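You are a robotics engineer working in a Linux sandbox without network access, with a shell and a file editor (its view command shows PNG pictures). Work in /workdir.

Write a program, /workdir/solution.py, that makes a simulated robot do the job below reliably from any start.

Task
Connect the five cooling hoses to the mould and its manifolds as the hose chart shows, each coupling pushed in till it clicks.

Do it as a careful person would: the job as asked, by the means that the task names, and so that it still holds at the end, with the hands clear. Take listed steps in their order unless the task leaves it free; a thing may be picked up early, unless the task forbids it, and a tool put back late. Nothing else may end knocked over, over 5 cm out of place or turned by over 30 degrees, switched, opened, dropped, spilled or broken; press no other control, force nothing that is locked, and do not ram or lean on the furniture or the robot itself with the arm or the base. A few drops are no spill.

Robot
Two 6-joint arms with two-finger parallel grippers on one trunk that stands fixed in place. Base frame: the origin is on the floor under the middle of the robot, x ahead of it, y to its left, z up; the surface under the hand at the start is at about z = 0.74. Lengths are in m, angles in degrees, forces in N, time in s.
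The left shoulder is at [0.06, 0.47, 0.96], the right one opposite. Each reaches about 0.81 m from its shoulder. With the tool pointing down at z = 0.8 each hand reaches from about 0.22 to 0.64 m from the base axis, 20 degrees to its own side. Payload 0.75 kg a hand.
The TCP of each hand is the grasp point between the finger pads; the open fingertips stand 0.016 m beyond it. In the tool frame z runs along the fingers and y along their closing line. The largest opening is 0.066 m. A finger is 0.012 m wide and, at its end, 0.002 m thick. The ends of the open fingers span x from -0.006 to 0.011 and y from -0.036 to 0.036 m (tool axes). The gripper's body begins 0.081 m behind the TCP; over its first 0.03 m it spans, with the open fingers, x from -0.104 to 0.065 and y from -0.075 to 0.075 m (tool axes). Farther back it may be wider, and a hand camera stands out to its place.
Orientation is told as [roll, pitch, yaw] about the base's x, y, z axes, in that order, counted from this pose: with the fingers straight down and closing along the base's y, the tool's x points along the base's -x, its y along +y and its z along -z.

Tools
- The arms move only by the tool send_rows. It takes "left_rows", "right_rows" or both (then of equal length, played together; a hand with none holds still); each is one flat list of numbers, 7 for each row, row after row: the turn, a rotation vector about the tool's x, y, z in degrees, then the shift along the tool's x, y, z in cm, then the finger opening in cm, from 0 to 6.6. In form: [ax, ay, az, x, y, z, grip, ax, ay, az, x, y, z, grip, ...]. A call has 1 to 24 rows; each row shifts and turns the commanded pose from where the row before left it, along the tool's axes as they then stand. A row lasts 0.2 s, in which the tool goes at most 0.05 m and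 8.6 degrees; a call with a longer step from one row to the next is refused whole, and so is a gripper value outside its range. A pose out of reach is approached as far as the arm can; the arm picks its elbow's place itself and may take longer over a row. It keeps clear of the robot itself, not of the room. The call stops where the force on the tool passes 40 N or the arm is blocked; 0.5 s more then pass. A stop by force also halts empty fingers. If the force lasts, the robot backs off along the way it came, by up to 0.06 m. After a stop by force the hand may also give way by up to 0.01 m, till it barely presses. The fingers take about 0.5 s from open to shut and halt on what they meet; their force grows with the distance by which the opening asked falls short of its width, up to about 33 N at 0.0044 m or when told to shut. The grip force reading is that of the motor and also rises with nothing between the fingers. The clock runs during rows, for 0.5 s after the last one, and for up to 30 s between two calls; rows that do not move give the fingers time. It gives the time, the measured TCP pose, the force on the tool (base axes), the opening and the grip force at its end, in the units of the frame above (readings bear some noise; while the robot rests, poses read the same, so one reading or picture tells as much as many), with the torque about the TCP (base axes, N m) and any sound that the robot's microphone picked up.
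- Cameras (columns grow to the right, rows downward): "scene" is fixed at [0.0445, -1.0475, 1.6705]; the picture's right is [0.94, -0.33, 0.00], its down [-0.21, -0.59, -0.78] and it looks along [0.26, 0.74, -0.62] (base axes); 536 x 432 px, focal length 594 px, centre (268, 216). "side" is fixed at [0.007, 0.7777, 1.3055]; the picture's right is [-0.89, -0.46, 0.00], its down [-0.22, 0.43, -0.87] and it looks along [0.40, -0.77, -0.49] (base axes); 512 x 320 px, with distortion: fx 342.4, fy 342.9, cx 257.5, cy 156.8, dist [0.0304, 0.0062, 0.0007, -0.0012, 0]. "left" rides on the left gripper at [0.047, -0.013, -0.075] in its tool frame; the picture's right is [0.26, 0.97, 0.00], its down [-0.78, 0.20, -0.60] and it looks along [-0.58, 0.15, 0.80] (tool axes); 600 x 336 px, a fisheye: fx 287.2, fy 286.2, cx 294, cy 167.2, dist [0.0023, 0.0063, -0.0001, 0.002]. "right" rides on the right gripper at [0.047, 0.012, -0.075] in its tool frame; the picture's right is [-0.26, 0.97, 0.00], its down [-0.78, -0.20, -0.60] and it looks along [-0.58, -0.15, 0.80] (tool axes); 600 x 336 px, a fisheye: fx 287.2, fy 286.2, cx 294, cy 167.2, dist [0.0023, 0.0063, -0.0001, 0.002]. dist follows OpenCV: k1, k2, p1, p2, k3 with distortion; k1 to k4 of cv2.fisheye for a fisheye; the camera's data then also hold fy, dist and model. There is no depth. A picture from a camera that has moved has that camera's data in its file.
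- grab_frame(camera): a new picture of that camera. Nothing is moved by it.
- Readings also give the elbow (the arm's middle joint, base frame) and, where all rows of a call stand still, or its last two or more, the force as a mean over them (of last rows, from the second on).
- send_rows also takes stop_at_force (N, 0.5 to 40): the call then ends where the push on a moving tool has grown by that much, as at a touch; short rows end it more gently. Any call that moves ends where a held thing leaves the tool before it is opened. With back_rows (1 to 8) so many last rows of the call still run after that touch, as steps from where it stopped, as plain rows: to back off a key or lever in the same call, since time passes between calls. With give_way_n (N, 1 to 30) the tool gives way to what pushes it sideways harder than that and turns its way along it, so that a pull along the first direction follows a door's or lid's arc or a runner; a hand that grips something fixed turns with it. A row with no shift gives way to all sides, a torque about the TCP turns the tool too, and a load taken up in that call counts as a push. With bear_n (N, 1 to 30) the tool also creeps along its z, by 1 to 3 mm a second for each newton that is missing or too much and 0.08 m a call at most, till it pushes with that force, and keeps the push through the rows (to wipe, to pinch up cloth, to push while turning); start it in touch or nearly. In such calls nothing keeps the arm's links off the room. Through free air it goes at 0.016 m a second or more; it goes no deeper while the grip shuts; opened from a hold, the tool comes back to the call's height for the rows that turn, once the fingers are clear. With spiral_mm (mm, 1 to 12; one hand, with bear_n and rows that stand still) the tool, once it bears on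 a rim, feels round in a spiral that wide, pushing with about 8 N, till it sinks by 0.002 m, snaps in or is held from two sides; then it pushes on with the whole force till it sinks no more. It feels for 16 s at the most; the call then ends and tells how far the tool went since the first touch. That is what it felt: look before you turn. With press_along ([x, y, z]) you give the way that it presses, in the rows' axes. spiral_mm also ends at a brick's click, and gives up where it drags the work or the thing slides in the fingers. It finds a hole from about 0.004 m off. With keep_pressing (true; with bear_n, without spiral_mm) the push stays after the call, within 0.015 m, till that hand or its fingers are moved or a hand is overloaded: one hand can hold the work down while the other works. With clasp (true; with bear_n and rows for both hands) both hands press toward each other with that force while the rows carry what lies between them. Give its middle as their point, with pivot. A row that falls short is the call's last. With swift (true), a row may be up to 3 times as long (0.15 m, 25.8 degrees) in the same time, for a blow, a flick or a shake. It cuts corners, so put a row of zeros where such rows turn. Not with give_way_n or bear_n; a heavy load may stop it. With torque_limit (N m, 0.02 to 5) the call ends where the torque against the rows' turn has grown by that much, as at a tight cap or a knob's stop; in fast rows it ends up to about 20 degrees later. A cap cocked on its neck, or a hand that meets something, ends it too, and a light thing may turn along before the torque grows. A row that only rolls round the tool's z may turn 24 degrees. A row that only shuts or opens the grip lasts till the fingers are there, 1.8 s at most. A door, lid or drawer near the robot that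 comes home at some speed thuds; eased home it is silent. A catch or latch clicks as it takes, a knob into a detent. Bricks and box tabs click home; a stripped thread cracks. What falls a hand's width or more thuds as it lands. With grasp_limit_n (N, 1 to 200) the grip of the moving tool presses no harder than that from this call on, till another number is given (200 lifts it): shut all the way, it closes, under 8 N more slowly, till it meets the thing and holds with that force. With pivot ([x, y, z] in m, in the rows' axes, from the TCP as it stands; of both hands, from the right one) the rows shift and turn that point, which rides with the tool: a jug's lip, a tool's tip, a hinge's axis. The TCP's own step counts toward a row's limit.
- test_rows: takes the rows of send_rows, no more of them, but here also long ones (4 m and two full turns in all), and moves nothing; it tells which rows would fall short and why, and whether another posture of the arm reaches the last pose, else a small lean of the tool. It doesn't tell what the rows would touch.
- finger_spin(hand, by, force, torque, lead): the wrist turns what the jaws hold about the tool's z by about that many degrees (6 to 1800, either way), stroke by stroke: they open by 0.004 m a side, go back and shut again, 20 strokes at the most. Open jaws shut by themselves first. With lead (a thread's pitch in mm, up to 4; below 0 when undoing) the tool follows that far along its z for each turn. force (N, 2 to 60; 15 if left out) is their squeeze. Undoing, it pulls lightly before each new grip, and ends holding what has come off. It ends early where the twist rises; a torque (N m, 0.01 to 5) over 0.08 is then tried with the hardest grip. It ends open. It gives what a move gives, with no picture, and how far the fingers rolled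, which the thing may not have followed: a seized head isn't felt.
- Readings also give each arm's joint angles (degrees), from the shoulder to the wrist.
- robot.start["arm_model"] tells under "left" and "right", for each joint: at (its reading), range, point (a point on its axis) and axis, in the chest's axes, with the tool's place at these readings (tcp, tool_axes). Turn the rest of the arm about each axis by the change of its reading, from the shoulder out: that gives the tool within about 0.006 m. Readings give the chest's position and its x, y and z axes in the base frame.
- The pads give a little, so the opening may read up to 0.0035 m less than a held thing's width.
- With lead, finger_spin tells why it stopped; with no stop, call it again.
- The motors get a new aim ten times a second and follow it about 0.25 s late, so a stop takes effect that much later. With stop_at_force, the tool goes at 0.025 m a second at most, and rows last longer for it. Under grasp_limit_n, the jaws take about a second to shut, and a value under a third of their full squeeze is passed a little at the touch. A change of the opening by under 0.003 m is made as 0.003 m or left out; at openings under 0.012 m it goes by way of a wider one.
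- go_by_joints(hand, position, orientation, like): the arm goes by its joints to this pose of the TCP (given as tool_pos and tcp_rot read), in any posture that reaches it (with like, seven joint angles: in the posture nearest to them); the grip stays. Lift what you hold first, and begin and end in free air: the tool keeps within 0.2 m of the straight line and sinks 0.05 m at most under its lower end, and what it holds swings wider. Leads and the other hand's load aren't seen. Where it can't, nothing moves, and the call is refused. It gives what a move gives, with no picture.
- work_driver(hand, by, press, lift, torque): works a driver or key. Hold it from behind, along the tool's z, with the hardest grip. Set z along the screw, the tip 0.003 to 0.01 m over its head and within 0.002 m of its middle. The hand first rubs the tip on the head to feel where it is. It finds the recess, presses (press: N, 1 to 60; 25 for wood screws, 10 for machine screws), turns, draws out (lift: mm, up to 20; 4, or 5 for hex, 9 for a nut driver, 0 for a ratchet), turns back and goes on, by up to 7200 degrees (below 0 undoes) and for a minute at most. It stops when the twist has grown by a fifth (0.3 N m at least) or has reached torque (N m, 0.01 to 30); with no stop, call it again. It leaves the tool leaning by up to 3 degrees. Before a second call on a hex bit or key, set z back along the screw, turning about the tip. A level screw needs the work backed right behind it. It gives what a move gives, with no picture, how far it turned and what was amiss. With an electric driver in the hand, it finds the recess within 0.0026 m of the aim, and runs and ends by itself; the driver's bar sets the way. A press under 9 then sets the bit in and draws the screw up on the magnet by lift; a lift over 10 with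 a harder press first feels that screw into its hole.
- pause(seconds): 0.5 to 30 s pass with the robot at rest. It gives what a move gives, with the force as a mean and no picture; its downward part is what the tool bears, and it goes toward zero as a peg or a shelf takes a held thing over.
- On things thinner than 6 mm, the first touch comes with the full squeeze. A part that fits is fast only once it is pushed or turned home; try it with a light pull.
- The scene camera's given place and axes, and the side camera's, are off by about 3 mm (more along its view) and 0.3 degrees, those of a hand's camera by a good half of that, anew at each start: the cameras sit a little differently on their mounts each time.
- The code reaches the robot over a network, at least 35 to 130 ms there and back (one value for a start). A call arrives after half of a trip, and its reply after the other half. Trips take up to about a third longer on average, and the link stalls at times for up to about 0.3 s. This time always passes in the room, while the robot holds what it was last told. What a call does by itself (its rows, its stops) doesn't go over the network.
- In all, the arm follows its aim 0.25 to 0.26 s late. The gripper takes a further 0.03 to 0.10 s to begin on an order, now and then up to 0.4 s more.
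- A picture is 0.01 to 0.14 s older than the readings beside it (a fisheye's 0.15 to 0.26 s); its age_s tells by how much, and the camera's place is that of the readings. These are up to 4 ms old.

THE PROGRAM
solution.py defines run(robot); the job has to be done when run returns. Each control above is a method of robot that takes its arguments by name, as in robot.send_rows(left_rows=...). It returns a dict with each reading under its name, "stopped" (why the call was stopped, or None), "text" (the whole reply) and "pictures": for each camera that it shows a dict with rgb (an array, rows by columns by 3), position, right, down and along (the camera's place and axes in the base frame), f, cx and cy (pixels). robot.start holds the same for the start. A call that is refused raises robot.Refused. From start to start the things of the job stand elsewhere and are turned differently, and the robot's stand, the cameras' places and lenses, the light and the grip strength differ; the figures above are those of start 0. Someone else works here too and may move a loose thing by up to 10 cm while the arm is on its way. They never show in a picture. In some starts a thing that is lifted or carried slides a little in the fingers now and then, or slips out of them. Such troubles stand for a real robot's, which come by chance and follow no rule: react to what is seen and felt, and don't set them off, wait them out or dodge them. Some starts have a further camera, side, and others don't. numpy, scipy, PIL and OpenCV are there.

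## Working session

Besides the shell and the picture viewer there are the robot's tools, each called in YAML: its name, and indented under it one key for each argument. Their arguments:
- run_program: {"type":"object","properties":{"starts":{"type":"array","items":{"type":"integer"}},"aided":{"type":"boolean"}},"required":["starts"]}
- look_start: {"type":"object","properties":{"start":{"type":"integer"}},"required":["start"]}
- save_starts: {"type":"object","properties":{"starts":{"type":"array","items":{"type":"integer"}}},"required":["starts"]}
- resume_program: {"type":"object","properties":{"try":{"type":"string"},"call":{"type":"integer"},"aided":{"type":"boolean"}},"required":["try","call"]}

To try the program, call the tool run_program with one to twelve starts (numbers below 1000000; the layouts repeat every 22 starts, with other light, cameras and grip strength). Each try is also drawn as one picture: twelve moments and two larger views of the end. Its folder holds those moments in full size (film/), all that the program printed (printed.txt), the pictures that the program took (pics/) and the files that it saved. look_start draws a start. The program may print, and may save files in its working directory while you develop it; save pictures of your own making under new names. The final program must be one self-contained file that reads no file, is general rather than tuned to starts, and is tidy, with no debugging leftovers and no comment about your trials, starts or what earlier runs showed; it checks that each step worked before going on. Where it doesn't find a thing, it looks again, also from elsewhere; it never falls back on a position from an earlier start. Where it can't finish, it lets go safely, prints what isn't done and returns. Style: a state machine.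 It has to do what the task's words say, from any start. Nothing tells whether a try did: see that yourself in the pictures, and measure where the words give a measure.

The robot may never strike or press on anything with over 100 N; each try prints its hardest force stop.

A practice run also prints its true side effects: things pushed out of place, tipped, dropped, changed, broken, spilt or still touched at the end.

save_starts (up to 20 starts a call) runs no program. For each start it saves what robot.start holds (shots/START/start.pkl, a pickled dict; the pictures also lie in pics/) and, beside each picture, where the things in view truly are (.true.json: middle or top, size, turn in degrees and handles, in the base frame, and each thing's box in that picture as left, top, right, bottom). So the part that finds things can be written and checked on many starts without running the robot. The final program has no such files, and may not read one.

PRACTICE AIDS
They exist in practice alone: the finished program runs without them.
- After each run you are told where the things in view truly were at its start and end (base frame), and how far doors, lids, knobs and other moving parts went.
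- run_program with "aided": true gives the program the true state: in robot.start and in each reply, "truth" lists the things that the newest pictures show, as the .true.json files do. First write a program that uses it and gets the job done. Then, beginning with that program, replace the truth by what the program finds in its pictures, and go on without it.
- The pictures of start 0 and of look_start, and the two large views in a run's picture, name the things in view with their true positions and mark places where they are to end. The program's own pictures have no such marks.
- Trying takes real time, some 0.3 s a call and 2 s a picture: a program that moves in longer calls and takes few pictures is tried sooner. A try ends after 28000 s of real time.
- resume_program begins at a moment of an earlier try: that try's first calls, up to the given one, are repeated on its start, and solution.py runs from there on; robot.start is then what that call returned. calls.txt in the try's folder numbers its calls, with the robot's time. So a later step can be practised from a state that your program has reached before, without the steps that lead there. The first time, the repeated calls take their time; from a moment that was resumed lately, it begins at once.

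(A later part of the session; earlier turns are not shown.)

```bash
cd /workdir; python3 - <<'E'
# end y (mm) of the couplings as the runs reported them, hose by hose: blue, blue, black, red, red
T={400:(312,162,265,73,117,-18,28,-165,-63,-212),401:(212,62,165,-27,17,-117,-73,-265,-162,-311),402:(312,163,265,73,117,-17,-63,-212,28,-165),
403:(362,213,315,123,168,33,78,-115,-12,-162),404:(362,213,315,123,168,32,77,-115,-13,-162),405:(312,163,265,74,118,-17,-62,-212,28,-165),
406:(163,312,265,73,117,-17,28,-165,-63,-212),407:(362,213,315,123,167,32,77,-115,-13,-162),408:(312,162,265,73,117,-18,28,-165,-63,-212),
409:(312,162,265,73,117,-17,-63,-212,28,-165),410:(312,162,265,73,117,-17,-63,-212,27,-165),411:(312,162,265,73,117,-17,27,-165,-62,-212),
412:(265,73,312,162,118,-17,28,-165,-62,-212),413:(312,162,265,73,117,-17,-62,-212,27,-165),414:(362,213,315,123,168,32,77,-115,-12,-162),
415:(312,163,265,73,118,-17,28,-165,-63,-212),416:(212,62,165,-27,17,-118,-73,-265,-163,-312),417:(212,62,165,-28,17,-118,-73,-265,-163,-312),
418:(262,113,215,23,68,-68,-23,-215,-113,-262),419:(265,73,312,163,118,-17,-62,-212,28,-165),420:(362,212,315,123,167,32,77,-115,-12,-162),
421:(312,163,265,73,118,-17,27,-165,-63,-212)}
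P={"A":262,"B":215,**{str(n):45*(3.5-n) for n in range(1,7)},"C":-215,"D":-262}
ok=0
for s,y in T.items():
    o=sum(y)/10; n=[min(P,key=lambda p:abs(P[p]+o-v)) for v in y]; e=max(abs(P[p]+o-v) for p,v in zip(n,y))
    h=["".join(sorted(n[k:k+2])) for k in range(0,10,2)]
    g=sorted(h[:2])==["1A","3B"] and h[2]=="25" and sorted(h[3:])==["4C","6D"] and e<2; ok+=g
    print(s,h,"%.1f"%e,g)
print(ok,len(T))
stops={401:3,403:1,405:1,408:1,409:1,413:1,414:1,417:1,418:2,419:1,421:1,323:1,308:1}
print(len(stops),sum(stops.values()))
E
grep -n -i "stop" runs/051_start419/calls.txt | head -5; tail -3 runs/051_start419/calls.txt | cut -c1-200
```

```text
400 ['1A', '3B', '25', '4C', '6D'] 0.6 True
401 ['1A', '3B', '25', '4C', '6D'] 0.9 True
402 ['1A', '3B', '25', '6D', '4C'] 0.6 True
403 ['1A', '3B', '25', '4C', '6D'] 0.3 True
404 ['1A', '3B', '25', '4C', '6D'] 0.5 True
405 ['1A', '3B', '25', '6D', '4C'] 1.1 True
406 ['1A', '3B', '25', '4C', '6D'] 0.6 True
407 ['1A', '3B', '25', '4C', '6D'] 0.6 True
408 ['1A', '3B', '25', '4C', '6D'] 0.6 True
409 ['1A', '3B', '25', '6D', '4C'] 0.5 True
410 ['1A', '3B', '25', '6D', '4C'] 0.6 True
411 ['1A', '3B', '25', '4C', '6D'] 0.5 True
412 ['3B', '1A', '25', '4C', '6D'] 0.7 True
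413 ['1A', '3B', '25', '6D', '4C'] 0.5 True
414 ['1A', '3B', '25', '4C', '6D'] 0.6 True
415 ['1A', '3B', '25', '4C', '6D'] 0.7 True
416 ['1A', '3B', '25', '4C', '6D'] 0.7 True
417 ['1A', '3B', '25', '4C', '6D'] 0.3 True
418 ['1A', '3B', '25', '4C', '6D'] 0.5 True
419 ['3B', '1A', '25', '6D', '4C'] 0.3 True
420 ['1A', '3B', '25', '4C', '6D'] 0.6 True
421 ['1A', '3B', '25', '4C', '6D'] 0.6 True
22 22
13 16
775 1018.9 s grab_frame
776 1022.0 s send_rows
777 1023.8 s send_rows
```

View /workdir/runs/051_start419/film.png

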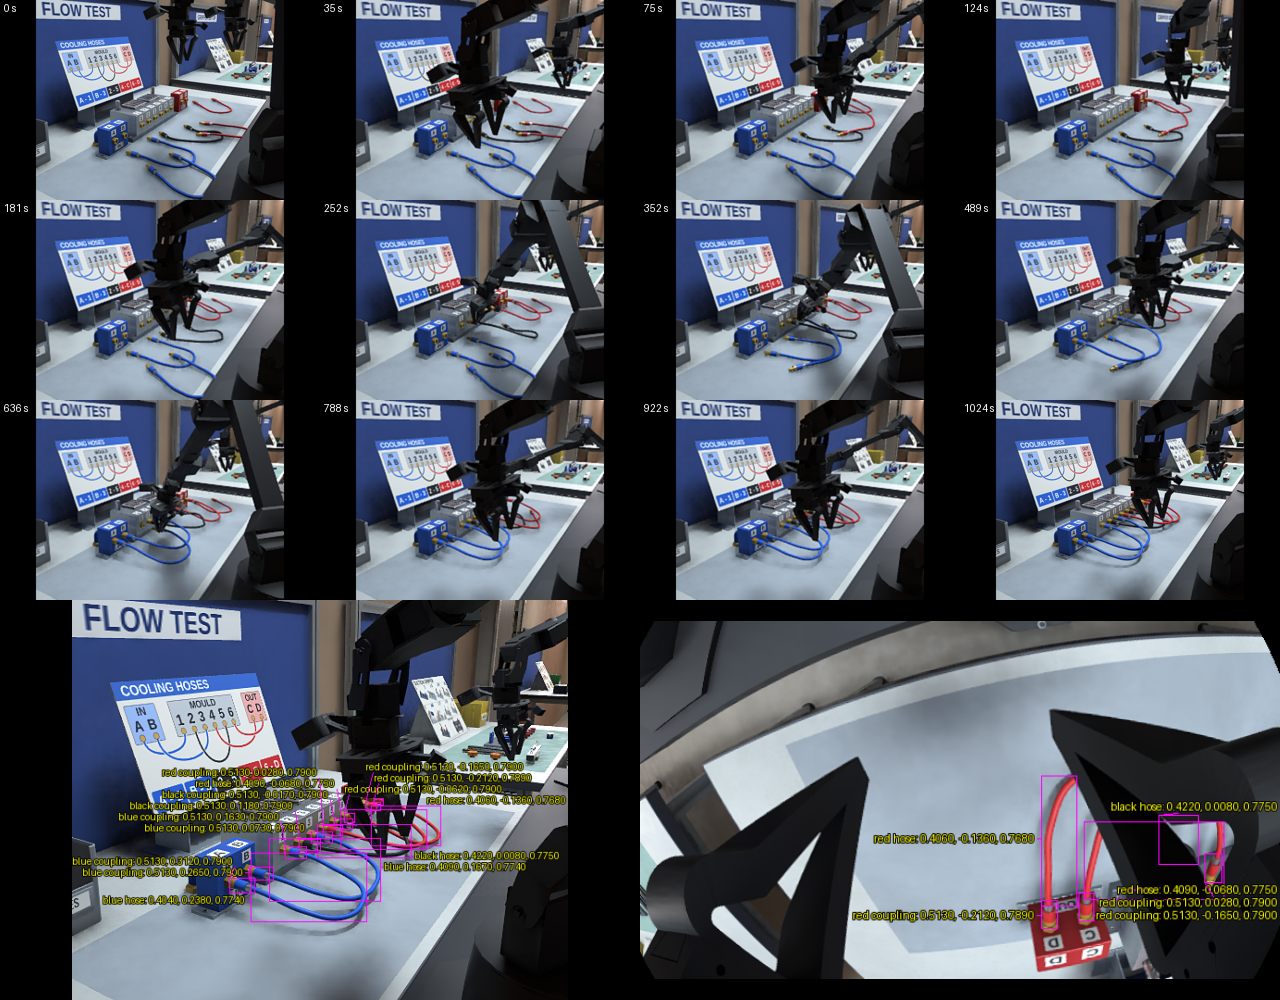

